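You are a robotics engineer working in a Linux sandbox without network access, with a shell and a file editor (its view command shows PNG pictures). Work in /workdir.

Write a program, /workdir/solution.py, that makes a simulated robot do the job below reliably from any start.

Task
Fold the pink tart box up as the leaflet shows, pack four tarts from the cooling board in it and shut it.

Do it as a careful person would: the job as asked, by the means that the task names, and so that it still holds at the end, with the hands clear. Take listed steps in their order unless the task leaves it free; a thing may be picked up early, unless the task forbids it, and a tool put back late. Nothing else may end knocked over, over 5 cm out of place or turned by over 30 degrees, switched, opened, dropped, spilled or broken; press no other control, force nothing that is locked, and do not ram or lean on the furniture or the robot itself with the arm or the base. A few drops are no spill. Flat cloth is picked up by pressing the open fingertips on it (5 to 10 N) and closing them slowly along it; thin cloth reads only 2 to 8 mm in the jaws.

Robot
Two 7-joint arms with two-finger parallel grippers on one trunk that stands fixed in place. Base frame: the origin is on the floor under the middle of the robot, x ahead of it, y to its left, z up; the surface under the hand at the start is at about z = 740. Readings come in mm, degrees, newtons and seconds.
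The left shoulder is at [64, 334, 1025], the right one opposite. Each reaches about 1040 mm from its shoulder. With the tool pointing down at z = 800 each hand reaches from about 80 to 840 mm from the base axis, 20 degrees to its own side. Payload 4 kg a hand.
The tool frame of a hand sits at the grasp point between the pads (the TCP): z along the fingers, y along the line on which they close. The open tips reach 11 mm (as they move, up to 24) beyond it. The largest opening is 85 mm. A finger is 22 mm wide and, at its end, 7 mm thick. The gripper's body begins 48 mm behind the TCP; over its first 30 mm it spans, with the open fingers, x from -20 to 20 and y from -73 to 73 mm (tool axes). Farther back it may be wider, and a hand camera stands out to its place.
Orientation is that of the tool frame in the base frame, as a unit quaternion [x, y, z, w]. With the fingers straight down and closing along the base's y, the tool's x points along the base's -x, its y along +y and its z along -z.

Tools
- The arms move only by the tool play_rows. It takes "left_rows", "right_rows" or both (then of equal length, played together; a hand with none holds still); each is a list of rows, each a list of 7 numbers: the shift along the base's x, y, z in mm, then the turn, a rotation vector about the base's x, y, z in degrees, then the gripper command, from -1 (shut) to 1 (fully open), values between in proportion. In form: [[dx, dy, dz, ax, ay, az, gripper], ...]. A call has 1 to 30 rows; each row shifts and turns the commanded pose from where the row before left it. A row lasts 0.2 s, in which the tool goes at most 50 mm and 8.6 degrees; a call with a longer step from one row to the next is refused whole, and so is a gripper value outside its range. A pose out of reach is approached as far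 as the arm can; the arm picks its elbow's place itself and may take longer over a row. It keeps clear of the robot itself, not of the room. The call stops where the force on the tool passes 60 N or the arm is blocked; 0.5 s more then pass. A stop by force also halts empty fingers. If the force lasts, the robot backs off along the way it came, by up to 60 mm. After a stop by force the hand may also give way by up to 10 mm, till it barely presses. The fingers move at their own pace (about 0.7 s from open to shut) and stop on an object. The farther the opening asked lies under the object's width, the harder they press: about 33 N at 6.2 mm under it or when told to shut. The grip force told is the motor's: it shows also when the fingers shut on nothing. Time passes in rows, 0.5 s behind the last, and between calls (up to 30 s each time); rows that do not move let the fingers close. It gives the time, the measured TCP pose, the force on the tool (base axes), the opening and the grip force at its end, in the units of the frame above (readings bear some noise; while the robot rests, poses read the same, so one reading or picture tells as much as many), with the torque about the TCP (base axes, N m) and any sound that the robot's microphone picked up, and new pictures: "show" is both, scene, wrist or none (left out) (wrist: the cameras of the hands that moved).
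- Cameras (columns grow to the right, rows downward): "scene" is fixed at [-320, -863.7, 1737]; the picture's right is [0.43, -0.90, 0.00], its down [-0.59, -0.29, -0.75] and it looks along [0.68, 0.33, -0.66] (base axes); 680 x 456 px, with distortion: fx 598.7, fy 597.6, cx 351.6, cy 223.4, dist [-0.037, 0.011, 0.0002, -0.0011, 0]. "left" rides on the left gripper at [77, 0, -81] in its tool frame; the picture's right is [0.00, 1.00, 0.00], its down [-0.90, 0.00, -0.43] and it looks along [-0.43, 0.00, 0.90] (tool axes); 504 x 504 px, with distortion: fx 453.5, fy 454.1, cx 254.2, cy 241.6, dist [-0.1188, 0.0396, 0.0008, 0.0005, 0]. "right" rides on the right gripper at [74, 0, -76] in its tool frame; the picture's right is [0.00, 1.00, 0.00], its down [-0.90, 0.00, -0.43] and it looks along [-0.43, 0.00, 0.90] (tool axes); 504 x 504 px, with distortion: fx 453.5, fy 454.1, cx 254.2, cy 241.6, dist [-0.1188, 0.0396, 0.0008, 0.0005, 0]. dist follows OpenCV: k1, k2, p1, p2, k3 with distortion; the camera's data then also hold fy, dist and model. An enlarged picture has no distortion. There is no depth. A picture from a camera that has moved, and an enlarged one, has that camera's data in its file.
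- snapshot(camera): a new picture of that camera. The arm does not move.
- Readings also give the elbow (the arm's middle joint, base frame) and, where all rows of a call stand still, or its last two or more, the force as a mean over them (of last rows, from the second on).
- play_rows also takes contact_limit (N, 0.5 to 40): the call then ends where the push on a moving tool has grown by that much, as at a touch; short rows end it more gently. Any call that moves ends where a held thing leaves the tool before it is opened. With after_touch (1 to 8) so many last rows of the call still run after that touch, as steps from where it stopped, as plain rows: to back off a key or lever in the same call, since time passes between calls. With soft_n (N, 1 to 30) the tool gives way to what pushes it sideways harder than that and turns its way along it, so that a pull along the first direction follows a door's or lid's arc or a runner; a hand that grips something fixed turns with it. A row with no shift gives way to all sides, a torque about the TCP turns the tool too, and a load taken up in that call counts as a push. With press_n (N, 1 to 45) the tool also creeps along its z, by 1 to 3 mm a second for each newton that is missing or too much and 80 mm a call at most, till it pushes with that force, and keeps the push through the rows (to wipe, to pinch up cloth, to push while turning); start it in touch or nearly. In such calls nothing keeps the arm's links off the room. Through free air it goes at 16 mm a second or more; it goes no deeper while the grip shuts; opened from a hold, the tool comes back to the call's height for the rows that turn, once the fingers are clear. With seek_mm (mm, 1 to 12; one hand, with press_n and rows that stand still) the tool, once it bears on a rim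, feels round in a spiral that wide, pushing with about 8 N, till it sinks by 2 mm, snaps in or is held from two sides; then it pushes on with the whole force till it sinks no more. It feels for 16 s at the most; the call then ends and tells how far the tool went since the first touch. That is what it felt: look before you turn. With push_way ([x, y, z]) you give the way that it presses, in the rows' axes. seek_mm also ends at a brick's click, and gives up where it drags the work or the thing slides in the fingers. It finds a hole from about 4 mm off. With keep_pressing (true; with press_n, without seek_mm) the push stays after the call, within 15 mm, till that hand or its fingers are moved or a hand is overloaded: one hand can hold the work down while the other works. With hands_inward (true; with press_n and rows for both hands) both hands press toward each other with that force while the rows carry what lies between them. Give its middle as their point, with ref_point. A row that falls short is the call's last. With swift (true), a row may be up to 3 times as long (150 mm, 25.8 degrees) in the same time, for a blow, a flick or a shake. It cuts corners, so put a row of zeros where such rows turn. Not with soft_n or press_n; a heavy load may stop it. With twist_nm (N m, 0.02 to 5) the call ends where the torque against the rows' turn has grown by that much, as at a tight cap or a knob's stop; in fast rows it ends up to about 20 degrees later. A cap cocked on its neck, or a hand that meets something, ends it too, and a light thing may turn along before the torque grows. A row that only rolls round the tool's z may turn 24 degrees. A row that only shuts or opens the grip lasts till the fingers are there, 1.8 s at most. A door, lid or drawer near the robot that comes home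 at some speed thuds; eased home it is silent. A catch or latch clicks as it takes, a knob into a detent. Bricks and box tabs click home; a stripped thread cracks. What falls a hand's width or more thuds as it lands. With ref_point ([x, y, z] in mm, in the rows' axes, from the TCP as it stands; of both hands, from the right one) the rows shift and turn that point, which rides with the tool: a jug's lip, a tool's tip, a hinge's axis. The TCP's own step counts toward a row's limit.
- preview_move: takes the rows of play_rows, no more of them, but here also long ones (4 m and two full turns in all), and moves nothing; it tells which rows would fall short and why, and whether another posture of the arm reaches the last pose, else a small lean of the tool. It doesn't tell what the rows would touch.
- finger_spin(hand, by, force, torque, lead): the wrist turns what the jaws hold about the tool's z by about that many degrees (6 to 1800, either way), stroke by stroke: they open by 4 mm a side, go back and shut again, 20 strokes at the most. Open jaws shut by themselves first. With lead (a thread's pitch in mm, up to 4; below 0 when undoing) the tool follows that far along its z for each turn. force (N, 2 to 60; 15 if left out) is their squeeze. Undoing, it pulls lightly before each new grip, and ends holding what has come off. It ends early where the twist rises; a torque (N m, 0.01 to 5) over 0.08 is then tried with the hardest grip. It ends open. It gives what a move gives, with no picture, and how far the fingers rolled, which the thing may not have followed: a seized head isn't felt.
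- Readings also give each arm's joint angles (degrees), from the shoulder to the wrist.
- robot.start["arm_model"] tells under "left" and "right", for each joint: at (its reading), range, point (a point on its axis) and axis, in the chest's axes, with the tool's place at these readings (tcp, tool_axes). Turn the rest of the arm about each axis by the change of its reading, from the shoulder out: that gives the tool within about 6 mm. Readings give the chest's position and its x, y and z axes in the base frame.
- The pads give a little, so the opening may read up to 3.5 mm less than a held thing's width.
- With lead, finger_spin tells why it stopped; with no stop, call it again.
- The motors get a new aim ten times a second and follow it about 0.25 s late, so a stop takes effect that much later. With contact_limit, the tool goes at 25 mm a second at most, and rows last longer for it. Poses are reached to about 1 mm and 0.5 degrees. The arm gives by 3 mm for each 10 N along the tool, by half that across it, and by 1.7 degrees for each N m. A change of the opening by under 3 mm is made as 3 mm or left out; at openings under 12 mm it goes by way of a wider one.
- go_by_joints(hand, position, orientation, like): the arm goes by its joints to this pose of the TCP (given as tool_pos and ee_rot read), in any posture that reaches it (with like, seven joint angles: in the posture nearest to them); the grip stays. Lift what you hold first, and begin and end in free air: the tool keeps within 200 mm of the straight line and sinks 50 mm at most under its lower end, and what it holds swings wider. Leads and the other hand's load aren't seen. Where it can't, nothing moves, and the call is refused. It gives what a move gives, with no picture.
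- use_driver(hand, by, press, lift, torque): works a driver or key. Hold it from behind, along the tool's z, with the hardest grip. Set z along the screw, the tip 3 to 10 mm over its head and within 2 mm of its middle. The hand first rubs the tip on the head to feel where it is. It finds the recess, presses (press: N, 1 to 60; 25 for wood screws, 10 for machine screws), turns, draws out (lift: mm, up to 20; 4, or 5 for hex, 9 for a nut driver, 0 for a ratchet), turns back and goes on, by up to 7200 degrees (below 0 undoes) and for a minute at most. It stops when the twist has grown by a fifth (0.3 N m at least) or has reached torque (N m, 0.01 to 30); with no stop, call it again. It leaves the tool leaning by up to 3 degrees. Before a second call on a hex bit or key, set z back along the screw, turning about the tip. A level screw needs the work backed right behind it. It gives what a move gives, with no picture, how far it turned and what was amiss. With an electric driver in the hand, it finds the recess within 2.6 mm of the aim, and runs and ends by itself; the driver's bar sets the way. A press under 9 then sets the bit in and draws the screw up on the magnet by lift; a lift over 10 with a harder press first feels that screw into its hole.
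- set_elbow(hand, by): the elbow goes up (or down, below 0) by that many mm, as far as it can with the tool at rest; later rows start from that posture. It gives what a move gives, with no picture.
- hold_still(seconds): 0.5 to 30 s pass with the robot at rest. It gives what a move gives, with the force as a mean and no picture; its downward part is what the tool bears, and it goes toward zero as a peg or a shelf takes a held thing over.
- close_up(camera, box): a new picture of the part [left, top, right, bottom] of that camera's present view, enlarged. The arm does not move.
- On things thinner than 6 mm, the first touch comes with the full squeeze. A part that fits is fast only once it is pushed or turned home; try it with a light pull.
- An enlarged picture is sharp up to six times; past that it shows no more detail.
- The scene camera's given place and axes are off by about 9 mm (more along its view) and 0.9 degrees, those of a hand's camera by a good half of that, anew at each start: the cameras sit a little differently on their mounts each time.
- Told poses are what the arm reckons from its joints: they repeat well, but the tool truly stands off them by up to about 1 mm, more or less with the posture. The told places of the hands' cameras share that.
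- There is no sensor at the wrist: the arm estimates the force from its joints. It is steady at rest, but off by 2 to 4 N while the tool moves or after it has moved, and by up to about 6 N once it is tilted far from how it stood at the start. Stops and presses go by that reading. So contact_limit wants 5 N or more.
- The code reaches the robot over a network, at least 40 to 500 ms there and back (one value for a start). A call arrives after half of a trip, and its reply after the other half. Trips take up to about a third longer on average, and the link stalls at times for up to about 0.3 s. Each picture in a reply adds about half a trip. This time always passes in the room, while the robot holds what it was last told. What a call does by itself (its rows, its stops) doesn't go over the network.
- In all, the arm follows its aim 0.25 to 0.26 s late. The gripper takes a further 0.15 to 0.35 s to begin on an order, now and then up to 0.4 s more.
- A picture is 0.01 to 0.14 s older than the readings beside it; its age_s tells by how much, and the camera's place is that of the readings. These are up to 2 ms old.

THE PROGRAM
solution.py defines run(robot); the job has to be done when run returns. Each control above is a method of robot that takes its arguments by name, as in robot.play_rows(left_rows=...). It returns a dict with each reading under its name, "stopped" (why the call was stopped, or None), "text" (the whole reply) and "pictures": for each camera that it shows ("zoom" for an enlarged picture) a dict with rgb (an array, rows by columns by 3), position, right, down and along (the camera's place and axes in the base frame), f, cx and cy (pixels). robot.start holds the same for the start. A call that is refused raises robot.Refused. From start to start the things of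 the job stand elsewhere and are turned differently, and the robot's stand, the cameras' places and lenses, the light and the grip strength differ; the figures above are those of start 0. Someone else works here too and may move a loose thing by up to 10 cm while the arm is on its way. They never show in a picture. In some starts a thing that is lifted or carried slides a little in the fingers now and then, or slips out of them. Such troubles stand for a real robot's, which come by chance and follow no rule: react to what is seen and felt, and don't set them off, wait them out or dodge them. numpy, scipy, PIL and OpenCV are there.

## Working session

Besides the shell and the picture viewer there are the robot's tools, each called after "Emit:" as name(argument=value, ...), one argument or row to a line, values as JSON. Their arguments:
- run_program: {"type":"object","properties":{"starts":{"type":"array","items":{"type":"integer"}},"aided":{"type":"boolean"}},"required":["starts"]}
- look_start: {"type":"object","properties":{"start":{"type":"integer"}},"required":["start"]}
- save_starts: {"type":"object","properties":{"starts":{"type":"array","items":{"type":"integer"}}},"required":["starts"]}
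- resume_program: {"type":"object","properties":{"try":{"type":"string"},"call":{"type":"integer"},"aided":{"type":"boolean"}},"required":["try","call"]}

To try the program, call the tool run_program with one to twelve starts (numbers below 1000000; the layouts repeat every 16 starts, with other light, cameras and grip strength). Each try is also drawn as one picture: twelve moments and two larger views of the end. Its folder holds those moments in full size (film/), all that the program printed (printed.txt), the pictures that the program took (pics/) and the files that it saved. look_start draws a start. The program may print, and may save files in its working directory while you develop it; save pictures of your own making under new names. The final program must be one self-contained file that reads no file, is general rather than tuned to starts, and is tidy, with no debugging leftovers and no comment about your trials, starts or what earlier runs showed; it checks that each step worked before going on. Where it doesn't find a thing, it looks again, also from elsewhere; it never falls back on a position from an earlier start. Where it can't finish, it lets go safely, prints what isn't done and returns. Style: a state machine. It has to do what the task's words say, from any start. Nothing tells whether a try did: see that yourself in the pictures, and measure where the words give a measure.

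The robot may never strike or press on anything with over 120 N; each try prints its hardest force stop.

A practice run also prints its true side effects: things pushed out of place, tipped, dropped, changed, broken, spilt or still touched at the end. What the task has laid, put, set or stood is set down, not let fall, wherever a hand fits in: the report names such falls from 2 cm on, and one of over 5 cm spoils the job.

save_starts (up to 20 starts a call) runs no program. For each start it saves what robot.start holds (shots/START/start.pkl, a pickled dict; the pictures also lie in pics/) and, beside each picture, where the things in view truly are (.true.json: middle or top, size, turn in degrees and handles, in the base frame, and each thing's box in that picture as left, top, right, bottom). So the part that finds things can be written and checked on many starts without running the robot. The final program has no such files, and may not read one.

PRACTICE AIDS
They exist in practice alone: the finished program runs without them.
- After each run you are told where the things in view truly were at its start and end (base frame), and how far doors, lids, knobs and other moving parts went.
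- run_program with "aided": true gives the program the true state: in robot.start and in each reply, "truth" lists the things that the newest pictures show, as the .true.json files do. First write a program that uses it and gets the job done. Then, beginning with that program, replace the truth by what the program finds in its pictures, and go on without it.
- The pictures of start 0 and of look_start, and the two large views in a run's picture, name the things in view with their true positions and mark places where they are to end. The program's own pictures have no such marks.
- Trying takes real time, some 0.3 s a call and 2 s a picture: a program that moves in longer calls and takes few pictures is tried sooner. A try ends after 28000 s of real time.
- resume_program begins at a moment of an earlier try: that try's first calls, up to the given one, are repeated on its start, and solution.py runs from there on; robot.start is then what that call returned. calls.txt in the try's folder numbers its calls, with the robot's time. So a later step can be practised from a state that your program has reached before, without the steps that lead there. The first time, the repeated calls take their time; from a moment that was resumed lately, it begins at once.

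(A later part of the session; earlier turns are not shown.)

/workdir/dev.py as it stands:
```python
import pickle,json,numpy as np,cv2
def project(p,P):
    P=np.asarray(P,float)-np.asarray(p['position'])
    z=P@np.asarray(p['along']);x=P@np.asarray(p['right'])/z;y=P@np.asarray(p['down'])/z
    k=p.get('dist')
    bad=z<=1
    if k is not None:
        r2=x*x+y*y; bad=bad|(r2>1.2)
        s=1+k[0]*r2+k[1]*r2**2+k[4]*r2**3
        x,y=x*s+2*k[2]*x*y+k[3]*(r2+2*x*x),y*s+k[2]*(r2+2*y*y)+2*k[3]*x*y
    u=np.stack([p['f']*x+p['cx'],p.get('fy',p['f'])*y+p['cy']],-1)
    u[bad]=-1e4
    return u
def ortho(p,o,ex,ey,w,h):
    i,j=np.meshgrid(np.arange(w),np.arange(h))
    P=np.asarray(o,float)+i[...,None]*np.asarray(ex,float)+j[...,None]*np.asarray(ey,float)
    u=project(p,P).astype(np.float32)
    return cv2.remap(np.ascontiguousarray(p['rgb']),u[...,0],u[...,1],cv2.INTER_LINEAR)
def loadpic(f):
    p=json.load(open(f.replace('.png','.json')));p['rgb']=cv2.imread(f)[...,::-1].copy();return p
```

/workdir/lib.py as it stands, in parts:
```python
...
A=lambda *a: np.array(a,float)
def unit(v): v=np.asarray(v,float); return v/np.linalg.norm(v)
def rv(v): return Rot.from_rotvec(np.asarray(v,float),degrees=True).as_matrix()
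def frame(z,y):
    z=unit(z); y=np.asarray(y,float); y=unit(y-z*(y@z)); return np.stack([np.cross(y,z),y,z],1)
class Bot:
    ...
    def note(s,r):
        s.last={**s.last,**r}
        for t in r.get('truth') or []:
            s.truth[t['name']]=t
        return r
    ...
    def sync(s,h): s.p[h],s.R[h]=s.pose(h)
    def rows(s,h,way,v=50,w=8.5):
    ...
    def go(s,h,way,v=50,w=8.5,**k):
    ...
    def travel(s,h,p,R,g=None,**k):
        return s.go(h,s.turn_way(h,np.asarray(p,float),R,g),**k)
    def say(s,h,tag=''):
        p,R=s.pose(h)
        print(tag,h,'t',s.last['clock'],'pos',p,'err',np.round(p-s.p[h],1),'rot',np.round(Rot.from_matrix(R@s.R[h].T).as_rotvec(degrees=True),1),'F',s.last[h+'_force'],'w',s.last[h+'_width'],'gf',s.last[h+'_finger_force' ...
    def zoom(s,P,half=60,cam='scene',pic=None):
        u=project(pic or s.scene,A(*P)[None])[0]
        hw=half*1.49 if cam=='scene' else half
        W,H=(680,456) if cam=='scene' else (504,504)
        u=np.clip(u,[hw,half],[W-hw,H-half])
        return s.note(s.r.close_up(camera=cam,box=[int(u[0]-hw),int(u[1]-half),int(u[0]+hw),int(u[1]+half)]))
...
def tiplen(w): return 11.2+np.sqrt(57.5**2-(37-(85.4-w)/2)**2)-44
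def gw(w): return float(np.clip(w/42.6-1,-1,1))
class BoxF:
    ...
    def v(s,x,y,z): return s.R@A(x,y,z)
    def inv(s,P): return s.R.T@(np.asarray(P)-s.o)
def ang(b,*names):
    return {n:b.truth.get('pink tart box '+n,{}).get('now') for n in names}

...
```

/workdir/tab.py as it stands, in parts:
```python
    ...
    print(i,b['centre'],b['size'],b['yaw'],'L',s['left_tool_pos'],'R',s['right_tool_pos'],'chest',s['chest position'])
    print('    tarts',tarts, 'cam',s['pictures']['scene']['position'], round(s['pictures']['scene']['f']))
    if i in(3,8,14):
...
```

Emit:
resume_program(
  try="010_start15",
  call=4,
  aided=true,
)

```text
start 15: the program ran to its end; ended at 131 s after 39 calls; force stops 0; side effects: tart box is still touched; picture: runs/013_start15/film.png
truly, at the start (base frame, mm): pink tart box middle [663.0, 34.0, 741.0], turned -178.0 degrees; tart middle [734.0, 330.0, 759.0], turned 117.0 degrees; pink tart box inside top [663.0, 32.0, 743.0], turned -178.0 degrees; tart middle [570.0, 358.0, 759.0], turned -169.0 degrees; tart middle [815.0, 316.0, 759.0], turned 80.0 degrees; tart middle [652.0, 344.0, 759.0], turned 154.0 degrees; pink tart box right back ear middle [569.0, -73.0, 741.0], turned to 0.0 degrees (shut 90.0, open 0.0); spindle cap middle [450.0, 590.0, 748.0], turned 0.0 degrees; pink tart box right side middle [565.0, 30.0, 741.0], turned to 0.0 degrees (shut 90.0, open 0.0); juice strainer middle [370.0, 585.0, 753.0], turned 0.0 degrees; pink tart box right lid wing middle [583.0, -174.0, 741.0], turned to 0.0 degrees (shut 90.0, open 0.0); pink tart box right front ear middle [560.0, 135.0, 741.0], turned to -0.0 degrees (shut 90.0, open 0.0); cooling board middle [692.0, 337.0, 745.0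], turned 80.0 degrees; press spindle middle [370.0, 700.0, 782.0], turned 0.0 degrees; pink tart box back wall middle [667.0, -69.0, 741.0], turned to -0.0 degrees (shut 90.0, open 0.0); spindle holder middle [370.0, 700.0, 762.0], turned 0.0 degrees
truly, at the end (base frame, mm): pink tart box middle [607.0, 29.0, 741.0], turned -172.0 degrees; tart middle [734.0, 330.0, 759.0], turned 117.0 degrees; pink tart box inside top [607.0, 28.0, 743.0], turned -172.0 degrees; tart middle [570.0, 358.0, 759.0], turned -169.0 degrees; tart middle [815.0, 316.0, 759.0], turned 80.0 degrees; tart middle [652.0, 344.0, 759.0], turned 154.0 degrees; pink tart box right side middle [509.0, 16.0, 741.0], turned to 0.0 degrees (shut 90.0, open 0.0); pink tart box front wall middle [593.0, 132.0, 742.0], turned to 0.1 degrees (shut 90.0, open 0.0); pink tart box right back ear middle [524.0, -86.0, 742.0], turned to 1.1 degrees (shut 90.0, open 0.0); pink tart box wall top middle [589.0, 156.0, 742.0], turned to -0.0 degrees (shut 90.0, open 0.0); pink tart box inner wall middle [586.0, 181.0, 742.0], turned to -0.0 degrees (shut 90.0, open 0.0); pink tart box right front ear middle [495.0, 120.0, 742.0], turned to 0.1 degrees (shut 90.0, open 0.0); pink tart box left side middle [704.0, 43.0, 742.0], turned to 0.3 degrees (shut 90.0, open 0.0); pink tart box left front ear middle [689.0, 147.0, 742.0], turned to 0.1 degrees (shut 90.0, open 0.0); pink tart box back wall middle [621.0, -73.0, 741.0], turned to 0.0 degrees (shut 90.0, open 0.0); pink tart box right lid wing middle [547.0, -185.0, 742.0], turned to 0.0 degrees (shut 90.0, open 0.0)
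truly, parts that move: pink tart box right back ear turns from 90 (shut) to 0 (open) degrees: 0 at the start, 0 to 1.2 on the way, 1.1 at the end; pink tart box right side turns from 90 (shut) to 0 (open) degrees: 0 at the start, -0.2 to 0.4 on the way, 0 at the end; pink tart box right lid wing turns from 90 (shut) to 0 (open) degrees: 0 at the start, 0 to 0 on the way, 0 at the end; pink tart box right front ear turns from 90 (shut) to 0 (open) degrees: -0 at the start, -0 to 0.1 on the way, 0.1 at the end; pink tart box back wall turns from 90 (shut) to 0 (open) degrees: -0 at the start, -0 to -0 on the way, 0 at the end; pink tart box front wall turns from 90 (shut) to 0 (open) degrees: -0 at the start, -0 to 0.1 on the way, 0.1 at the end; pink tart box wall top turns from 90 (shut) to 0 (open) degrees: 0 at the start, 0 to 0 on the way, -0 at the end; pink tart box inner wall turns from 90 (shut) to 0 (open) degrees: 0 at the start, 0 to 0 on the way, -0 at the end
side': 0.0}
40 [108.6  30.4  19. ] [ 6.6 -1.5 -2.6] [-4.2 -0.2 19.3] [607.0, 30.0, 741.0] {'right side': 0.0}
60 [95.5 30.5 28.9] [-0.9  0.  -3. ] [-4.5  0.5 19.1] [608.0, 30.0, 741.0] {'right side': 0.0}
80 [84.5 31.1 33.9] [-1.4 -0.4 -2.6] [-4.3  0.5 19.2] [607.0, 30.0, 741.0] {'right side': 0.0}
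95 [75.4 30.7 34.7] [-1.  -0.6 -4. ] [-4.3  0.5 19.1] [607.0, 30.0, 741.0] {'right side': 0.0}
95 [75.4 30.8 34.5] [-1.  -0.6 -4.2] [-4.2  0.5 19.1] [607.0, 30.0, 741.0] {'right side': 0.0}
85 [81.3 30.8 34.3] [-1.5 -1.3 -3.1] [-4.2  0.5 19.1] [607.0, 30.0, 741.0] {'right side': 0.0}
75 [86.7 30.6 33.2] [-1.3 -0.4 -2.5] [-4.2  0.6 19.1] [607.0, 30.0, 741.0] {'right side': 0.0}
65 [92.9 31.2 30.7] [-1.7  0.4 -2.8] [-4.1  0.6 19.1] [607.0, 30.0, 741.0] {'right side': 0.0}
50 [99.4 30.8 25.4] [-0.3 -0.6 -2.4] [-4.2  0.6 19.1] [607.0, 30.0, 741.0] {'right side': 0.0}
35 [103.5  31.   22.4] [-3.2  0.4  2.6] [-4.1  0.5 19.1] [607.0, 30.0, 741.0] {'right side': -0.0}
5s [103.7  31.   22.4] [-3.   0.3  2.8] [-4.   0.5 19.1] [607.0, 30.0, 741.0] {'right side': -0.1}
115 [63.3 30.3 32.4] [-1.  -0.5 -2.7] [-3.9  0.5 19.1] [607.0, 30.0, 741.0] {'right side': 0.0}
105 [69.  30.4 34.6] [-0.7 -0.5 -2.9] [-3.9  0.6 19.2] [607.0, 30.0, 741.0] {'right side': 0.0}
95 [74.9 31.3 34.8] [-1.2 -0.5 -3.5] [-3.8  0.6 19.2] [607.0, 30.0, 741.0] {'right side': 0.0}
85 [80.7 30.7 34.4] [-1.  -0.9 -3.1] [-3.8  0.5 19.2] [607.0, 30.0, 741.0] {'right side': 0.0}
70 [88.9 30.3 32.2] [-0.8 -0.7 -2.2] [-3.8  0.4 19.2] [607.0, 30.0, 741.0] {'right side': 0.0}
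55 [97.1 30.5 27.5] [-0.6 -1.1 -3.6] [-3.7  0.5 19.3] [607.0, 30.0, 741.0] {'right side': 0.0}
5s [97.1 30.5 27.5] [-0.6 -1.1 -3.6] [-3.7  0.4 19.2] [607.0, 30.0, 741.0] {'right side': 0.0}
135 [52.7 29.6 27.5] [-0.1 -0.8 -3.1] [-3.6  0.3 19.3] [607.0, 30.0, 741.0] {'right side': 0.0}
125 [58.  30.  29.2] [-1.  -0.6 -3.7] [-3.5  0.4 19.4] [607.0, 30.0, 741.0] {'right side': 0.0}
115 [63.1 30.6 32. ] [ 0.2 -0.8 -3.4] [-3.5  0.4 19.3] [607.0, 30.0, 741.0] {'right side': 0.0}
105 [68.9 30.2 33.6] [-1.2 -0.9 -2.9] [-3.5  0.4 19.4] [607.0, 30.0, 741.0] {'right side': 0.0}
90 [77.7 30.4 34.6] [-0.9 -0.  -3.1] [-3.5  0.5 19.4] [607.0, 30.0, 741.0] {'right side': 0.0}
75 [86.7 30.7 33.1] [-0.6 -0.7 -2.7] [-3.4  0.5 19.4] [607.0, 30.0, 741.0] {'right side': 0.0}
5s [86.6 30.7 33.2] [-0.6 -0.8 -2.7] [-3.4  0.5 19.3] [607.0, 30.0, 741.0] {'right side': 0.0}
25s [86.6 30.7 33.2] [-0.6 -0.9 -2.8] [-3.1  0.6 19.5] [607.0, 29.0, 741.0] {'right side': 0.0}
```

```bash
cd /workdir; head -12 runs/013_start15/printed.txt | cut -c1-200; python3 -c "
from PIL import Image; print(Image.open('runs/013_start15/film.png').size)"
```

```text
 left t 16.4 pos [591.6  77.  767.7] err [5.1 1.1 0.3] rot [ 0.1 -0.7  0.4] F [5.5, 0.3, 14.1] w 0.0 gf 14.2
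 {'': ([607.0, 30.0, 741.0], -173.0, 0), 'front wall': 0.1, 'wall top': -0.0, 'left side': 0.3, 'left front ear': 0.1, 'inner wall': -0.0, 'right side': 0.4, 'right front ear': 0.1, 'back wall': 0.0, 
 left t 18.7 pos [591.6  77.  767.6] err [5.1 1.1 0.2] rot [-0.  -0.8  0.2] F [3.8, 0.9, 19.8] w 0.0 gf 14.2
SHORT ['right hand out of reach, approached as far as the arm can: row 23 (row 23: joint 4, 7 at its end (1 is at the shoulder); short by 7.0 mm and 8.0 degrees)'] [8.4, 49.6, -56.0, 144.7, 140.0, 71.
SHORT ['right hand out of reach, approached as far as the arm can: row 1 (row 1: joint 4, 7 at its end (1 is at the shoulder); short by 34.0 mm and 8.0 degrees)'] [8.7, 50.1, -55.5, 145.0, 140.9, 71.8
 [158.   37.5 120.7] [-0.5 -0.6 -0.8] [-3.8 -0.3 19.6] [606.0, 30.0, 741.0] {'right side': 0.4}
[8.7, 50.1, -55.5, 145.0, 140.9, 71.8, 175.4]
SHORT ['right hand out of reach, approached as far as the arm can: row 5 (row 5: joint 4, 7 at its end (1 is at the shoulder); short by 5.0 mm and 1.0 degrees)'] [11.2, 52.7, -50.5, 145.1, 145.6, 75.0
3 [150.4  37.9 108.9] [-0.5 -0.6 -0.8] [-3.8 -0.3 19.6] [606.0, 30.0, 741.0] {'right side': 0.4}
8 [113.8  31.4  10.4] [ 8.4  3.4 10.4] [-4.1 -0.2 19.2] [606.0, 29.0, 741.0] {'right side': -0.2}
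15 [113.8  31.3  10.4] [7.7 1.8 4.6] [-4.  -0.2 19.3] [606.0, 30.0, 741.0] {'right side': -0.1}
25 [113.3  31.1  11.2] [ 8.3  1.2 -3.6] [-4.  -0.3 19.4] [607.0, 30.0, 741.0] {'right side': 0.0}
(1280, 1000)
```

View /workdir/runs/013_start15/film.png

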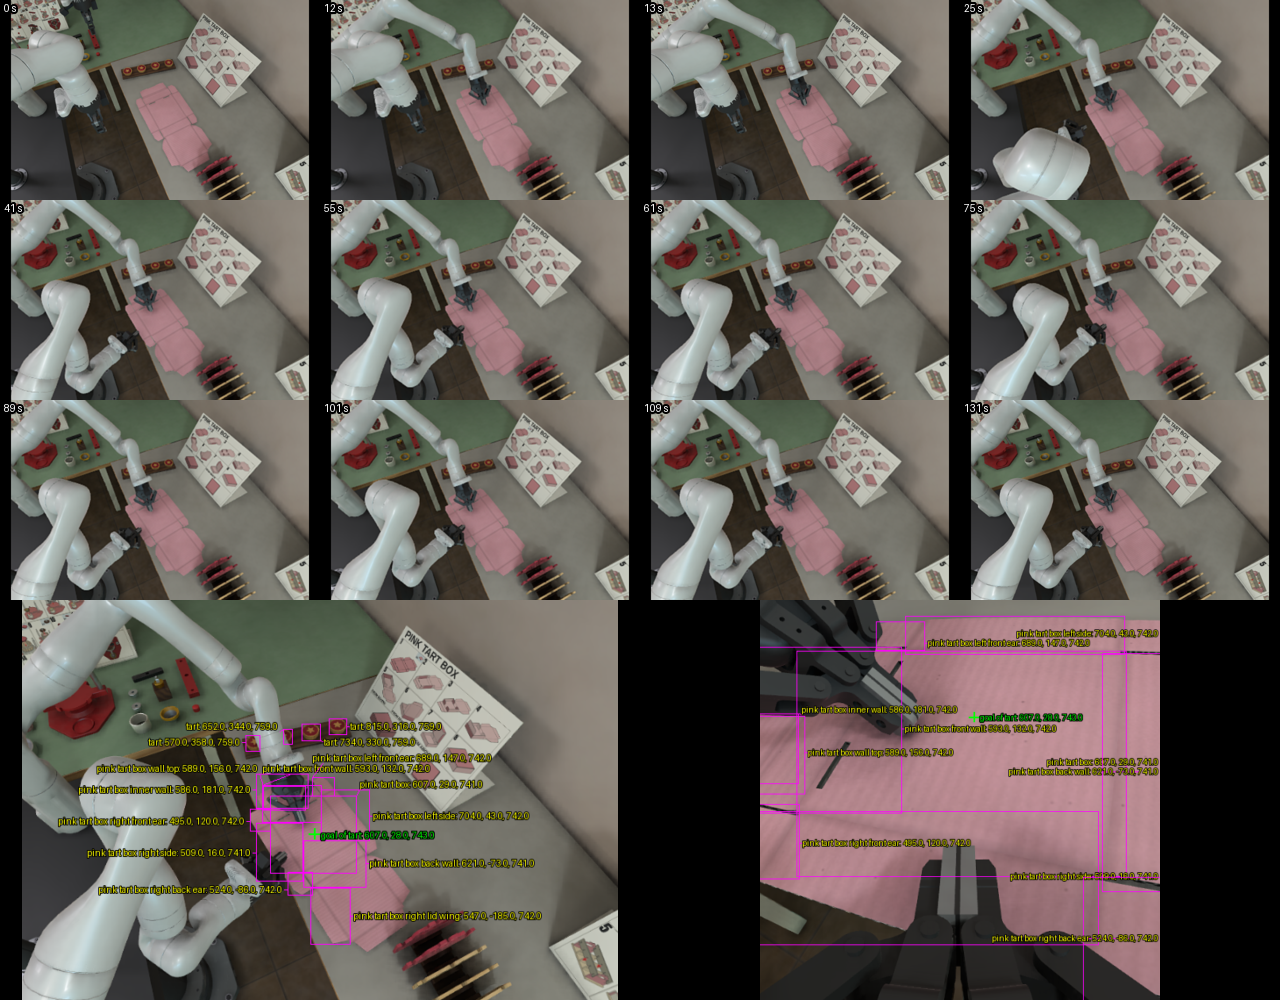

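```bash
cd /workdir
cat > solution.py <<'E'
import os,sys
sys.path.insert(0,'/workdir')
from lib import *
np.set_printoptions(precision=1,suppress=True)
def run(robot):
    b=Bot(robot); b.scene=b.last['pictures']['scene']
    t=b.truth['pink tart box'];B=BoxF(t['centre'],t['yaw'])
    h='right'
    def pose(xa,tilt,w,dz=0):
        R=rv(B.v(0,-tilt,0))@frame([0,0,-1],B.v(1,0,0))
        return B(xa,0,3+dz)-R@A(0,-w/2-7.5,tiplen(w)),R,gw(w)
    def rep(a):
        p,Q=b.pose(h);w=b.last[h+'_width']
        print(a,'A',B.inv(p+Q@A(0,-w/2-7.5,tiplen(w))),'B',B.inv(p+Q@A(0,w/2,tiplen(w))),'w',w,b.last[h+'_finger_force'],B.R.T@b.last[h+'_force'],b.truth['pink tart box']['centre'],ang(b,'right side'))
    w=72;xa=123-w-7.5
    b.travel(h,*pose(xa,-2,w,60));b.go(h,[pose(xa,-2,w,1),(None,None)],show='both');rep('down');print(b.last['right_joint angles'])
    P=dict(press_n=20,push_way=[0,0,-1],keep_pressing=True)
    b.go(h,[(None,None)]*5,**P);rep('press')
    for tilt,w2 in((-2,66),(3,63),(8,60),(15,57),(22,54),(30,51)):
        xa+=3
        b.go(h,[pose(xa,tilt,w2),(None,None),(None,None),(None,None)],w=2,**P);rep(tilt)
        if tilt in(8,30):b.zoom(B(100,0,20),100)
    p,Q=b.pose(h);b.sync(h)
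    b.go(h,[(p+A(0,0,4),None,1),(None,None),(None,None),(None,None),(p+A(0,0,60),None,1)],show='both');rep('off')
    b.note(robot.hold_still(seconds=5));rep('5s')
E
```

```text
(no output)
```

Emit:
run_program(
  starts=[15],
  aided=true,
)

```text
start 15: the program ran to its end; ended at 43 s after 14 calls; force stops 0; side effects: none; picture: runs/014_start15/film.png
truly, at the start (base frame, mm): pink tart box middle [663.0, 34.0, 741.0], turned -178.0 degrees; tart middle [734.0, 330.0, 759.0], turned 117.0 degrees; pink tart box inside top [663.0, 32.0, 743.0], turned -178.0 degrees; tart middle [570.0, 358.0, 759.0], turned -169.0 degrees; tart middle [815.0, 316.0, 759.0], turned 80.0 degrees; tart middle [652.0, 344.0, 759.0], turned 154.0 degrees; pink tart box right back ear middle [569.0, -73.0, 741.0], turned to 0.0 degrees (shut 90.0, open 0.0); spindle cap middle [450.0, 590.0, 748.0], turned 0.0 degrees; pink tart box right side middle [565.0, 30.0, 741.0], turned to 0.0 degrees (shut 90.0, open 0.0); juice strainer middle [370.0, 585.0, 753.0], turned 0.0 degrees; pink tart box right lid wing middle [583.0, -174.0, 741.0], turned to 0.0 degrees (shut 90.0, open 0.0); pink tart box right front ear middle [560.0, 135.0, 741.0], turned to -0.0 degrees (shut 90.0, open 0.0); cooling board middle [692.0, 337.0, 745.0], turned 80.0 degrees; press spindle middle [370.0, 700.0, 782.0], turned 0.0 degrees; pink tart box back wall middle [667.0, -69.0, 741.0], turned to -0.0 degrees (shut 90.0, open 0.0); spindle holder middle [370.0, 700.0, 762.0], turned 0.0 degrees
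truly, at the end (base frame, mm): pink tart box middle [674.0, 33.0, 741.0], turned -179.0 degrees; tart middle [734.0, 330.0, 759.0], turned 117.0 degrees; pink tart box inside top [674.0, 31.0, 743.0], turned -179.0 degrees; tart middle [570.0, 358.0, 759.0], turned -169.0 degrees; tart middle [815.0, 316.0, 759.0], turned 80.0 degrees; tart middle [652.0, 344.0, 759.0], turned 154.0 degrees; pink tart box right side middle [576.0, 31.0, 745.0], turned to 8.3 degrees (shut 90.0, open 0.0); pink tart box right back ear middle [579.0, -72.0, 745.0], turned to 0.0 degrees (shut 90.0, open 0.0); pink tart box right front ear middle [575.0, 136.0, 745.0], turned to 0.1 degrees (shut 90.0, open 0.0); pink tart box back wall middle [676.0, -70.0, 742.0], turned to 0.0 degrees (shut 90.0, open 0.0); pink tart box front wall middle [673.0, 136.0, 742.0], turned to 0.1 degrees (shut 90.0, open 0.0); pink tart box wall top middle [672.0, 161.0, 742.0], turned to -0.0 degrees (shut 90.0, open 0.0); pink tart box inner wall middle [672.0, 186.0, 742.0], turned to -0.0 degrees (shut 90.0, open 0.0); pink tart box left side middle [773.0, 35.0, 742.0], turned to 0.1 degrees (shut 90.0, open 0.0); pink tart box right lid wing middle [590.0, -173.0, 742.0], turned to 0.1 degrees (shut 90.0, open 0.0); pink tart box left back ear middle [774.0, -68.0, 742.0], turned to 0.2 degrees (shut 90.0, open 0.0)
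truly, parts that move: pink tart box right back ear turns from 90 (shut) to 0 (open) degrees: 0 at the start, 0 to 0 on the way, 0 at the end; pink tart box right side turns from 90 (shut) to 0 (open) degrees: 0 at the start, 0 to 23 on the way, 8.3 at the end; pink tart box right lid wing turns from 90 (shut) to 0 (open) degrees: 0 at the start, 0 to 0.1 on the way, 0.1 at the end; pink tart box right front ear turns from 90 (shut) to 0 (open) degrees: -0 at the start, -0 to 0.1 on the way, 0.1 at the end; pink tart box back wall turns from 90 (shut) to 0 (open) degrees: -0 at the start, -0 to 0.2 on the way, 0 at the end; pink tart box front wall turns from 90 (shut) to 0 (open) degrees: -0 at the start, -0 to 0.1 on the way, 0.1 at the end; pink tart box wall top turns from 90 (shut) to 0 (open) degrees: 0 at the start, 0 to 0 on the way, -0 at the end; pink tart box inner wall turns from 90 (shut) to 0 (open) degrees: 0 at the start, 0 to 0 on the way, -0 at the end
down A [44.9 -0.1  4.9] B [124.8  -0.2   2.1] w 72.4 0.1 [-0.6 -0.3 -0.5] [663.0, 34.0, 741.0] {'right side': 0.0}
[55.8, 64.9, 46.7, 66.6, -45.6, 64.4, -97.2]
press A [42.1 -0.2  2.1] B [125.2  -0.2  -0.5] w 75.6 9.3 [ 4.3  2.9 19.5] [663.0, 34.0, 741.0] {'right side': 0.0}
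-2 A [44.7 -0.7  2. ] B [123.   -0.8  -0.4] w 70.8 9.4 [ 5.1  2.9 19.8] [662.0, 34.0, 741.0] {'right side': 0.1}
3 A [44.  -1.   1.3] B [120.2  -1.1   2.8] w 68.8 14.5 [ 3.2  2.3 19.5] [662.0, 34.0, 741.0] {'right side': 3.8}
8 A [45.9 -1.1  1.2] B [119.   -1.1   8.8] w 66.0 14.3 [ 2.2  3.  20.7] [662.0, 34.0, 741.0] {'right side': 12.2}
15 A [48.5 -1.2  0.9] B [116.6  -1.2  16.7] w 62.4 15.6 [ 2.5  2.4 20.4] [662.0, 34.0, 741.0] {'right side': 23.0}
22 A [54.5 -1.9 -8. ] B [114.4  -1.6  15.3] w 56.8 2.1 [-3.5 -1.2 15.3] [661.0, 34.0, 741.0] {'right side': 11.1}
SHORT ['right hand out of reach, approached as far as the arm can: row 1 (row 1: joint 4 at its end (1 is at the shoulder); short by 1.0 mm and 1.0 degrees)'] [30.8, 86.9, 37.8, 3.9, -48.4, 109.9, -118.5]
30 A [ 58.3   0.1 -18.2] B [117.    0.1   6.1] w 56.0 2.2 [-1.  -0.9  7.1] [656.0, 33.0, 742.0] {'right side': 2.1}
off A [44.5  0.8 38.9] B [129.7   0.7  74.2] w 84.8 0.1 [ 0.1 -1.1  0.7] [674.0, 33.0, 741.0] {'right side': 8.3}
5s A [44.4  1.  38.9] B [129.6   0.8  74.2] w 84.8 0.0 [ 0.2 -1.   0.6] [674.0, 33.0, 741.0] {'right side': 8.3}
```

```bash
cd /workdir; cat > sheet.py <<'E'
import sys,glob,cv2,numpy as np
d=sys.argv[1]; pat=sys.argv[2] if len(sys.argv)>2 else 'zoom'
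d=glob.glob(f'runs/{d}*')[0]
fs=sorted(f for f in glob.glob(d+'/pics/*.png') if any(p in f.split('/')[-1] for p in pat.split(',')))
if len(sys.argv)>3 and sys.argv[3]!='-': fs=eval('fs['+sys.argv[3]+']')
H=int(sys.argv[4]) if len(sys.argv)>4 else 340
ims=[]
for f in fs:
    a=cv2.imread(f);a=cv2.resize(a,(int(a.shape[1]*H/a.shape[0]),H),interpolation=cv2.INTER_AREA)
    a=(255*(a/255.)**0.75).astype(np.uint8)
    cv2.putText(a,f.split('/')[-1][:-4],(4,16),0,0.5,(0,255,255),1);ims.append(a)
W=1560;rows=[];cur=[]
for a in ims:
    if sum(x.shape[1] for x in cur)+a.shape[1]>W: rows.append(cur);cur=[]
    cur.append(a)
rows.append(cur)
W=max(sum(x.shape[1] for x in r) for r in rows)
out=np.zeros((H*len(rows),W,3),np.uint8)
for i,r in enumerate(rows):
    x=np.hstack(r);out[i*H:(i+1)*H,:x.shape[1]]=x
cv2.imwrite('v/s.png',out);print(len(fs))
E
python3 sheet.py 014 zoom,right 1:
```

```text
4
```

View /workdir/v/s.png

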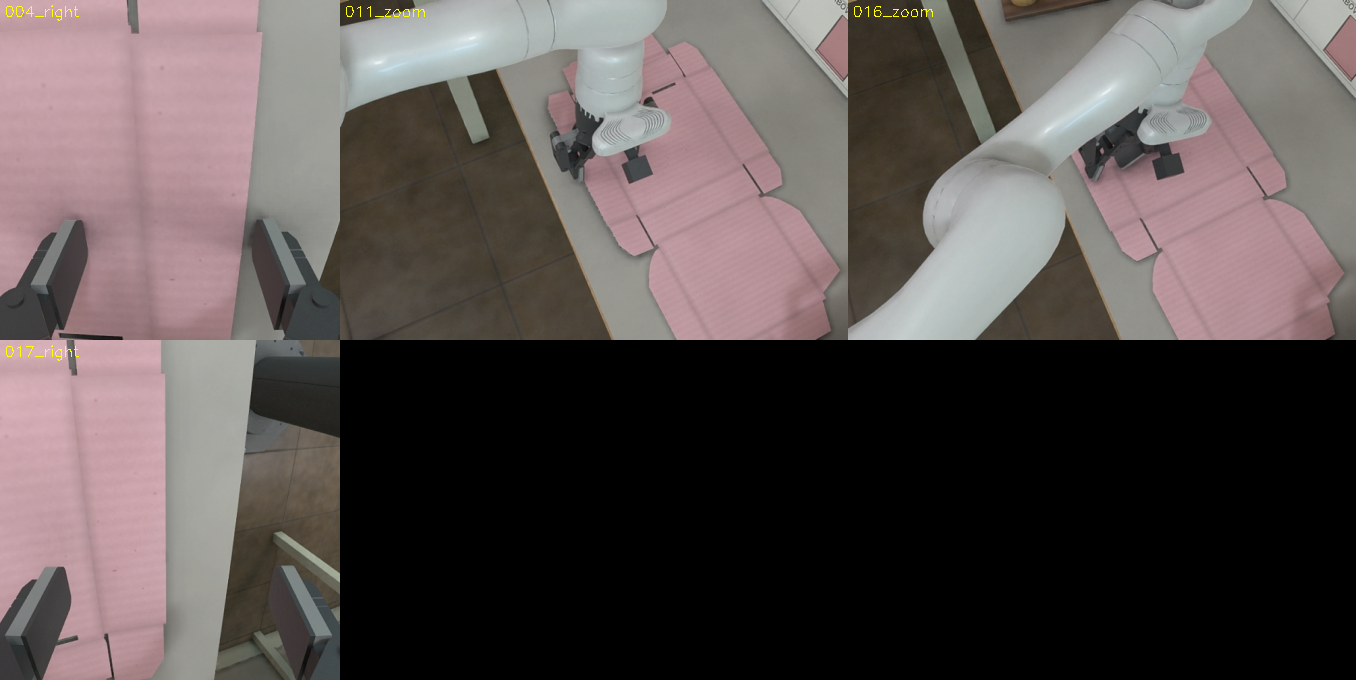

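```bash
cd /workdir
cat > solution.py <<'E'
import os,sys
sys.path.insert(0,'/workdir')
from lib import *
np.set_printoptions(precision=1,suppress=True)
def run(robot):
    b=Bot(robot); b.scene=b.last['pictures']['scene']
    t=b.truth['pink tart box'];B=BoxF(t['centre'],t['yaw'])
    h='right';sx=-1;name='left side'
    def pose(xa,tilt,w,dz=0):
        R=rv(B.v(0,-tilt*sx,0))@frame([0,0,-1],B.v(1,0,0))
        return B(sx*xa,0,3+dz)-R@A(0,-sx*(w/2+7.5),tiplen(w)),R,gw(w)
    def rep(a):
        p,Q=b.pose(h);w=b.last[h+'_width'];t=b.truth['pink tart box']
        print(a,'A',B.inv(p+Q@A(0,-sx*(w/2+7.5),tiplen(w))),'B',B.inv(p+Q@A(0,sx*w/2,tiplen(w))),'w',w,b.last[h+'_finger_force'],B.R.T@b.last[h+'_force'],B.inv(t['centre']),t['yaw'],ang(b,name))
    w=72;xa=124-w-7.5
    b.travel(h,*pose(xa,-2,w,60));b.go(h,[pose(xa,-2,w,1),(None,None)],show='both');rep('down');print(b.last['right_joint angles'])
    P=dict(press_n=16,push_way=[0,0,-1],keep_pressing=True)
    b.go(h,[(None,None)]*5,**P);rep('press')
    S=[(None,None)]*3
    for k in range(3):
        a0=np.radians(ang(b,name)[name]);h0=44*np.sin(a0)
        t=b.truth['pink tart box'];off=sx*B.inv(t['centre'])[0]
        for tilt in(-2,5,11,17):
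            # B's face meets the flap corner
            al=np.arcsin(min(0.95,(h0+(tilt+2)/57.3*62)/44))
            cx=76.3+off+44*np.cos(al)-xa;cz=44*np.sin(al)-3
            w2=cx*np.cos(np.radians(tilt))+cz*np.sin(np.radians(tilt))-7.5-6
            b.go(h,[pose(xa,tilt,w2)]+S,w=3,**P);rep((tilt,round(w2),round(np.degrees(al))))
        b.go(h,[pose(xa,17,72)]+S,w=3,**P);rep('open')
        b.go(h,[pose(xa,-2,72)]+S,w=5,**P);rep('back')
    b.zoom(B(-100,0,20),100)
E
```

```text
(no output)
```

Emit:
run_program(
  starts=[4],
  aided=true,
)

```text
start 4: the program ran to its end; ended at 48 s after 22 calls; force stops 0; side effects: tart box is still touched; tart box left side is still touched; picture: runs/015_start4/film.png
truly, at the start (base frame, mm): pink tart box middle [597.0, -400.0, 741.0], turned 146.0 degrees; tart middle [779.0, -252.0, 759.0], turned -81.0 degrees; pink tart box inside top [596.0, -401.0, 743.0], turned 146.0 degrees; tart middle [815.0, -327.0, 759.0], turned -44.0 degrees; tart middle [743.0, -177.0, 759.0], turned -118.0 degrees; tart middle [707.0, -102.0, 759.0], turned -155.0 degrees; pink tart box lid middle [484.0, -566.0, 741.0], turned to 0.0 degrees (shut 90.0, open 0.0); pink tart box left lid wing middle [556.0, -618.0, 741.0], turned to 0.0 degrees (shut 90.0, open 0.0); pink tart box lid flap middle [431.0, -643.0, 741.0], turned to 0.0 degrees (shut 90.0, open 0.0); pink tart box right lid wing middle [409.0, -519.0, 741.0], turned to 0.0 degrees (shut 90.0, open 0.0); pink tart box back wall middle [539.0, -485.0, 741.0], turned to -0.0 degrees (shut 90.0, open 0.0); pink tart box left back ear middle [621.0, -540.0, 741.0], turned to 0.0 degrees (shut 90.0, open 0.0); pink tart box right back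 ear middle [459.0, -430.0, 741.0], turned to 0.0 degrees (shut 90.0, open 0.0); crate end middle [287.0, -731.0, 810.0], turned -135.0 degrees; tart box leaflet middle [754.0, -706.0, 873.0], turned -119.0 degrees; pink tart box left side middle [679.0, -455.0, 741.0], turned to 0.0 degrees (shut 90.0, open 0.0)
truly, at the end (base frame, mm): pink tart box middle [603.0, -406.0, 741.0], turned 147.0 degrees; tart middle [779.0, -252.0, 759.0], turned -80.0 degrees; pink tart box inside top [602.0, -408.0, 743.0], turned 147.0 degrees; tart middle [815.0, -327.0, 759.0], turned -43.0 degrees; tart middle [743.0, -177.0, 759.0], turned -117.0 degrees; tart middle [707.0, -102.0, 759.0], turned -154.0 degrees; pink tart box left side middle [685.0, -460.0, 741.0], turned to -0.0 degrees (shut 90.0, open 0.0); pink tart box left back ear middle [629.0, -546.0, 742.0], turned to 0.2 degrees (shut 90.0, open 0.0); pink tart box left front ear middle [742.0, -371.0, 742.0], turned to 0.1 degrees (shut 90.0, open 0.0); pink tart box back wall middle [547.0, -493.0, 742.0], turned to 0.0 degrees (shut 90.0, open 0.0); pink tart box front wall middle [659.0, -320.0, 742.0], turned to 0.1 degrees (shut 90.0, open 0.0); pink tart box wall top middle [672.0, -299.0, 742.0], turned to 0.1 degrees (shut 90.0, open 0.0); pink tart box inner wall middle [685.0, -278.0, 742.0], turned to 0.1 degrees (shut 90.0, open 0.0); pink tart box right side middle [520.0, -353.0, 742.0], turned to 0.2 degrees (shut 90.0, open 0.0); pink tart box left lid wing middle [566.0, -626.0, 742.0], turned to 0.0 degrees (shut 90.0, open 0.0); pink tart box right back ear middle [465.0, -440.0, 742.0], turned to 0.2 degrees (shut 90.0, open 0.0)
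truly, parts that move: pink tart box lid turns from 90 (shut) to 0 (open) degrees: 0 at the start, 0 to 0 on the way, 0 at the end; pink tart box left lid wing turns from 90 (shut) to 0 (open) degrees: 0 at the start, 0 to 0 on the way, 0 at the end; pink tart box lid flap turns from 90 (shut) to 0 (open) degrees: 0 at the start, 0 to 0 on the way, 0 at the end; pink tart box right lid wing turns from 90 (shut) to 0 (open) degrees: 0 at the start, 0 to 0 on the way, 0 at the end; pink tart box back wall turns from 90 (shut) to 0 (open) degrees: -0 at the start, -0 to 0.1 on the way, 0 at the end; pink tart box left back ear turns from 90 (shut) to 0 (open) degrees: 0 at the start, 0 to 0.2 on the way, 0.2 at the end; pink tart box right back ear turns from 90 (shut) to 0 (open) degrees: 0 at the start, 0 to 0.2 on the way, 0.2 at the end; pink tart box left side turns from 90 (shut) to 0 (open) degrees: 0 at the start, 0 to 10 on the way, -0 at the end
2 6.2 [ 1.4  2.8 15. ] [0. 0. 1.] 146.0 {'left side': 0.0}
(-2, 62, 0) A [-45.8  -0.1   2.1] B [-119.1    0.2   -0.5] w 65.9 12.0 [-0.4  1.9 15.3] [-0.8 -0.6  1. ] 146.0 {'left side': 0.0}
(5, 62, 10) A [-45.8  -0.2   1.4] B [-118.4    0.2    7. ] w 65.3 12.2 [-2.8  1.4 17.1] [-0.8 -0.6  1. ] 146.0 {'left side': 10.0}
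STOP right stopped in row 5 (right hand): the held thing left the tool; the commanded pose is now the measured one
(11, 61, 19) A [-42.9  -1.4  -1.4] B [-110.8   -1.3   10.5] w 61.4 0.3 [-1.5 -0.1  1.7] [-6.1 -1.7  1. ] 146.0 {'left side': 1.0}
(17, 59, 28) A [-44.3   0.3 -16.1] B [-111.1    0.6    4.3] w 62.4 0.1 [-1.8 -0.2  5.9] [-13.3   1.9   1. ] 147.0 {'left side': 0.2}
open A [-43.4   0.6 -19.4] B [-121.4    0.8    4.8] w 74.2 2.9 [0.3 0.1 5.3] [-11.9   1.6   1. ] 147.0 {'left side': 0.0}
back A [-40.8   0.3  -9.6] B [-136.     0.8  -11.7] w 87.7 4.5 [-5.1 -0.3 10.9] [-11.9   1.6   1. ] 147.0 {'left side': -0.0}
(-2, 74, 0) A [-42.2   0.2 -10.5] B [-137.4    0.7  -12.6] w 87.7 3.5 [-2.3  0.6 15.3] [-11.9   1.6   1. ] 147.0 {'left side': -0.0}
(5, 74, 10) A [-41.1   0.4 -18.3] B [-134.9    0.4   -9.7] w 86.7 1.3 [-2.7  0.4 14.7] [-11.9   1.6   1. ] 147.0 {'left side': 0.0}
(11, 72, 19) A [-42.2   0.4 -22.1] B [-134.     0.5   -5.3] w 85.8 0.8 [-5.4  0.8 15.5] [-11.9   1.6   1. ] 147.0 {'left side': 0.0}
(17, 71, 28) A [-48.4   0.4 -21.2] B [-127.5    0.7    3.9] w 75.5 5.2 [-5.7  0.7 19.7] [-11.1   2.2   1. ] 147.0 {'left side': -0.0}
open A [-47.    0.2 -21.4] B [-127.4    0.4    4.1] w 76.8 5.1 [-3.5 -0.5 16.8] [-11.1   2.2   1. ] 147.0 {'left side': -0.0}
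back A [-42.7   0.4 -10.6] B [-137.9    0.5  -11.9] w 87.7 3.5 [-4.2  0.3 14.5] [-10.5   1.3   1. ] 147.0 {'left side': -0.0}
(-2, 73, 0) A [-43.3   0.3 -10.9] B [-138.5    0.4  -12.6] w 87.7 3.6 [-4.1  0.6 15.9] [-10.5   1.3   1. ] 147.0 {'left side': -0.0}
(5, 72, 10) A [-41.3   0.3 -19.2] B [-135.     0.5  -10.5] w 86.7 0.9 [-2.7  0.6 13.6] [-10.5   1.3   1. ] 147.0 {'left side': 0.0}
(11, 71, 19) A [-42.5   0.3 -22.3] B [-134.2    0.7   -5.2] w 85.8 1.5 [-7.7 -0.6 15.5] [-9.7  1.9  1. ] 147.0 {'left side': 0.0}
(17, 69, 28) A [-47.8   0.4 -21.5] B [-128.     1.1    3.4] w 76.5 2.2 [-5.8  1.1 18. ] [-8.9  2.4  1. ] 147.0 {'left side': 0.0}
open A [-47.2   0.5 -21.5] B [-129.1    1.1    3.2] w 78.1 0.0 [-6.7  2.  15.2] [-8.3  1.6  1. ] 147.0 {'left side': 0.0}
back A [-42.    0.4 -11.2] B [-137.2    0.7  -12.9] w 87.7 2.9 [-3.2 -0.3 15.2] [-8.3  1.6  1. ] 147.0 {'left side': -0.0}
```

```bash
cd /workdir
cat > solution.py <<'E'
import os,sys
sys.path.insert(0,'/workdir')
from lib import *
np.set_printoptions(precision=1,suppress=True)
T=24.4
def run(robot):
    b=Bot(robot); b.scene=b.last['pictures']['scene']
    def box(): t=b.truth['pink tart box'];return BoxF(t['centre'],t['yaw'])
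    B=box();h='right'
    R=frame([0,0,-1],B.v(0,-1,0))
    b.travel(h,B(-145,55,60),R,1);b.go(h,[(B(-145,55,12.0),R),(B(-129,55,12),R)]);b.say(h);print(b.last['right_joint angles'])
    n=unit(A(1,-1,0));d=B.o@n-690/2**.5
    G=BoxF(B.o-n*(d-85),135)
    R=frame([0,0,-1],G.v(0,-1,0))
    b.go(h,[(G(-131.3,55,12),R),(None,None),(G(-140,55,60),R,-1)],v=10,show='scene');b.say(h)
    B=box();print(G.o,B.o,b.truth['pink tart box']['yaw'])
    R=frame([0,0,-1],B.v(0,-1,0))
    b.go(h,[(B(-20,20,60),R),(B(-20,20,3+T+2),R)])
    b.go(h,[(None,None)]*6,press_n=20,push_way=[0,0,-1],keep_pressing=True);b.say(h)
    h='left'
    z=B.v(-np.sin(np.radians(50)),0,-np.cos(np.radians(50)))
    R=frame(z,B.v(0,1,0))
    if R[2,0]<0: R=frame(z,B.v(0,-1,0))
    def at(a,r=34):
        ar=np.radians(a);return B(76.3+r*np.cos(ar)+1.5*np.sin(ar),-40,1.5+r*np.sin(ar)-1.5*np.cos(ar))-R@A(11,0,T)
    def rep(a): 
        p,Q=b.pose(h)
        print(a,B.inv(p+Q@A(11,0,T)),B.R.T@b.last[h+'_force'],B.inv(b.truth['pink tart box']['centre']),ang(b,'right side'))
    S=[(None,None)]*3
    b.travel(h,at(0,90)+A(0,0,100),R,-1);b.go(h,[(at(-10,70),R),(at(-10),R)]+S,show='scene');rep('');print(b.last['left_joint angles'])
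    for a in(5,15,30,0,60,25,90,50,105,60):
        last=getattr(b,'a',-10);b.a=a
        b.go(h,[(at(x),R) for x in np.linspace(last,a,int(abs(a-last)/8)+2)[1:]]+S,v=6);rep(a)
        if a in(15,90): b.zoom(B(70,0,20),100)
    b.note(robot.hold_still(seconds=10));rep('10s')
E
```

```text
(no output)
```

Emit:
run_program(
  starts=[4],
  aided=true,
)

```text
start 4: the program ran to its end; ended at 59 s after 21 calls; force stops 0; side effects: tart box is still touched; tart box right side is still touched; picture: runs/016_start4/film.png
truly, at the start (base frame, mm): pink tart box middle [597.0, -400.0, 741.0], turned 146.0 degrees; tart middle [779.0, -252.0, 759.0], turned -81.0 degrees; pink tart box inside top [596.0, -401.0, 743.0], turned 146.0 degrees; tart middle [815.0, -327.0, 759.0], turned -44.0 degrees; tart middle [743.0, -177.0, 759.0], turned -118.0 degrees; tart middle [707.0, -102.0, 759.0], turned -155.0 degrees; pink tart box lid middle [484.0, -566.0, 741.0], turned to 0.0 degrees (shut 90.0, open 0.0); pink tart box left lid wing middle [556.0, -618.0, 741.0], turned to 0.0 degrees (shut 90.0, open 0.0); pink tart box lid flap middle [431.0, -643.0, 741.0], turned to 0.0 degrees (shut 90.0, open 0.0); pink tart box right lid wing middle [409.0, -519.0, 741.0], turned to 0.0 degrees (shut 90.0, open 0.0); pink tart box back wall middle [539.0, -485.0, 741.0], turned to -0.0 degrees (shut 90.0, open 0.0); pink tart box left back ear middle [621.0, -540.0, 741.0], turned to 0.0 degrees (shut 90.0, open 0.0); pink tart box right back ear middle [459.0, -430.0, 741.0], turned to 0.0 degrees (shut 90.0, open 0.0); crate end middle [287.0, -731.0, 810.0], turned -135.0 degrees; tart box leaflet middle [754.0, -706.0, 873.0], turned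 -119.0 degrees; pink tart box left side middle [679.0, -455.0, 741.0], turned to 0.0 degrees (shut 90.0, open 0.0)
truly, at the end (base frame, mm): pink tart box middle [502.0, -314.0, 741.0], turned 136.0 degrees; tart middle [779.0, -252.0, 759.0], turned -81.0 degrees; pink tart box inside top [501.0, -316.0, 743.0], turned 136.0 degrees; tart middle [815.0, -327.0, 759.0], turned -44.0 degrees; tart middle [743.0, -177.0, 759.0], turned -118.0 degrees; tart middle [707.0, -102.0, 759.0], turned -155.0 degrees; pink tart box right side middle [439.0, -252.0, 759.0], turned to 56.1 degrees (shut 90.0, open 0.0); pink tart box right front ear middle [513.0, -177.0, 759.0], turned to 0.0 degrees (shut 90.0, open 0.0); pink tart box left side middle [573.0, -383.0, 742.0], turned to 0.2 degrees (shut 90.0, open 0.0); pink tart box back wall middle [430.0, -388.0, 741.0], turned to 0.1 degrees (shut 90.0, open 0.0); pink tart box left back ear middle [501.0, -456.0, 742.0], turned to 0.1 degrees (shut 90.0, open 0.0); pink tart box front wall middle [575.0, -240.0, 742.0], turned to 0.0 degrees (shut 90.0, open 0.0); pink tart box left front ear middle [646.0, -307.0, 742.0], turned to 0.0 degrees (shut 90.0, open 0.0); pink tart box wall top middle [592.0, -223.0, 742.0], turned to -0.0 degrees (shut 90.0, open 0.0); pink tart box inner wall middle [609.0, -205.0, 742.0], turned to -0.0 degrees (shut 90.0, open 0.0); pink tart box lid middle [362.0, -458.0, 742.0], turned to -0.1 degrees (shut 90.0, open 0.0)
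truly, parts that move: pink tart box lid turns from 90 (shut) to 0 (open) degrees: 0 at the start, -0.1 to 0 on the way, -0.1 at the end; pink tart box left lid wing turns from 90 (shut) to 0 (open) degrees: 0 at the start, 0 to 0 on the way, 0 at the end; pink tart box lid flap turns from 90 (shut) to 0 (open) degrees: 0 at the start, 0 to 0 on the way, 0 at the end; pink tart box right lid wing turns from 90 (shut) to 0 (open) degrees: 0 at the start, 0 to 0 on the way, 0 at the end; pink tart box back wall turns from 90 (shut) to 0 (open) degrees: -0 at the start, -0 to 0.1 on the way, 0.1 at the end; pink tart box left back ear turns from 90 (shut) to 0 (open) degrees: 0 at the start, 0 to 0.1 on the way, 0.1 at the end; pink tart box right back ear turns from 90 (shut) to 0 (open) degrees: 0 at the start, 0 to 0 on the way, 0 at the end; pink tart box left side turns from 90 (shut) to 0 (open) degrees: 0 at the start, -0.1 to 0.2 on the way, 0.2 at the end
 right t 10.5 pos [ 674.2 -519.2  750.7] err [ 1.  -1.5 -1.3] rot [ 0.1 -0.  -0.1] F [1.5, -0.4, 0.6] w 85.1 gf 0.4
[-32.7, 68.7, -41.0, 57.4, 41.7, 66.5, 141.6]
 right t 15.4 pos [ 565.  -446.3  799.3] err [ 1.3 -1.8 -0.7] rot [-0.1 -0.2  0.2] F [-0.1, -1.2, -0.5] w 0.0 gf 17.0
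[ 503.6 -306.6  740. ] [ 500. -314.  740.] 136.0
 right t 18.8 pos [ 502.1 -343.7  766.5] err [ 1.6 -1.4 -2.9] rot [-0.1  0.  -0. ] F [-3.6, -1.3, 18.8] w 0.0 gf 13.3
 [110.2 -39.9  -6.2] [ 0.1 -1.  -2.3] [-0.7 -0.7  1. ] {'right side': 1.7}
[54.3, 58.4, -8.7, 112.5, -23.6, -43.4, 13.8]
5 [111.8 -40.1   1.8] [-0.5 -2.7 -4.8] [-0.7 -0.7  1. ] {'right side': 9.7}
15 [110.5 -40.7   7.5] [-0.6 -3.1 -6.2] [-0.7 -0.7  1. ] {'right side': 17.1}
30 [107.2 -40.2  16.5] [ 0.6 -2.9 -7. ] [-0.7 -0.7  1. ] {'right side': 29.9}
0 [110.9 -39.6  -0.1] [-0.2 -2.4 -1.5] [-0.7 -0.7  1. ] {'right side': 11.9}
60 [ 97.1 -40.8  28.3] [ 1.9 -2.7 -6. ] [-1.4 -1.4  1. ] {'right side': 52.2}
25 [108.1 -39.5  14.8] [-1.1 -1.3 -1.4] [-1.4 -1.4  1. ] {'right side': 27.0}
90 [ 79.6 -40.2  36.6] [ 2.5 -0.9 -2.7] [-1.4 -1.4  1. ] {'right side': 83.0}
50 [100.  -39.6  26.6] [-1.5 -0.5 -1.4] [-1.4 -1.4  1. ] {'right side': 46.7}
105 [ 70.5 -39.9  36.9] [ 2.8 -0.8  0.1] [-1.4 -1.4  1. ] {'right side': 97.4}
60 [ 95.5 -40.   30.5] [-1.5 -3.  -2.2] [-1.4 -1.4  1. ] {'right side': 56.1}
10s [ 95.5 -40.   30.5] [-1.5 -3.2 -2.2] [-1.4 -1.4  1. ] {'right side': 56.1}
```

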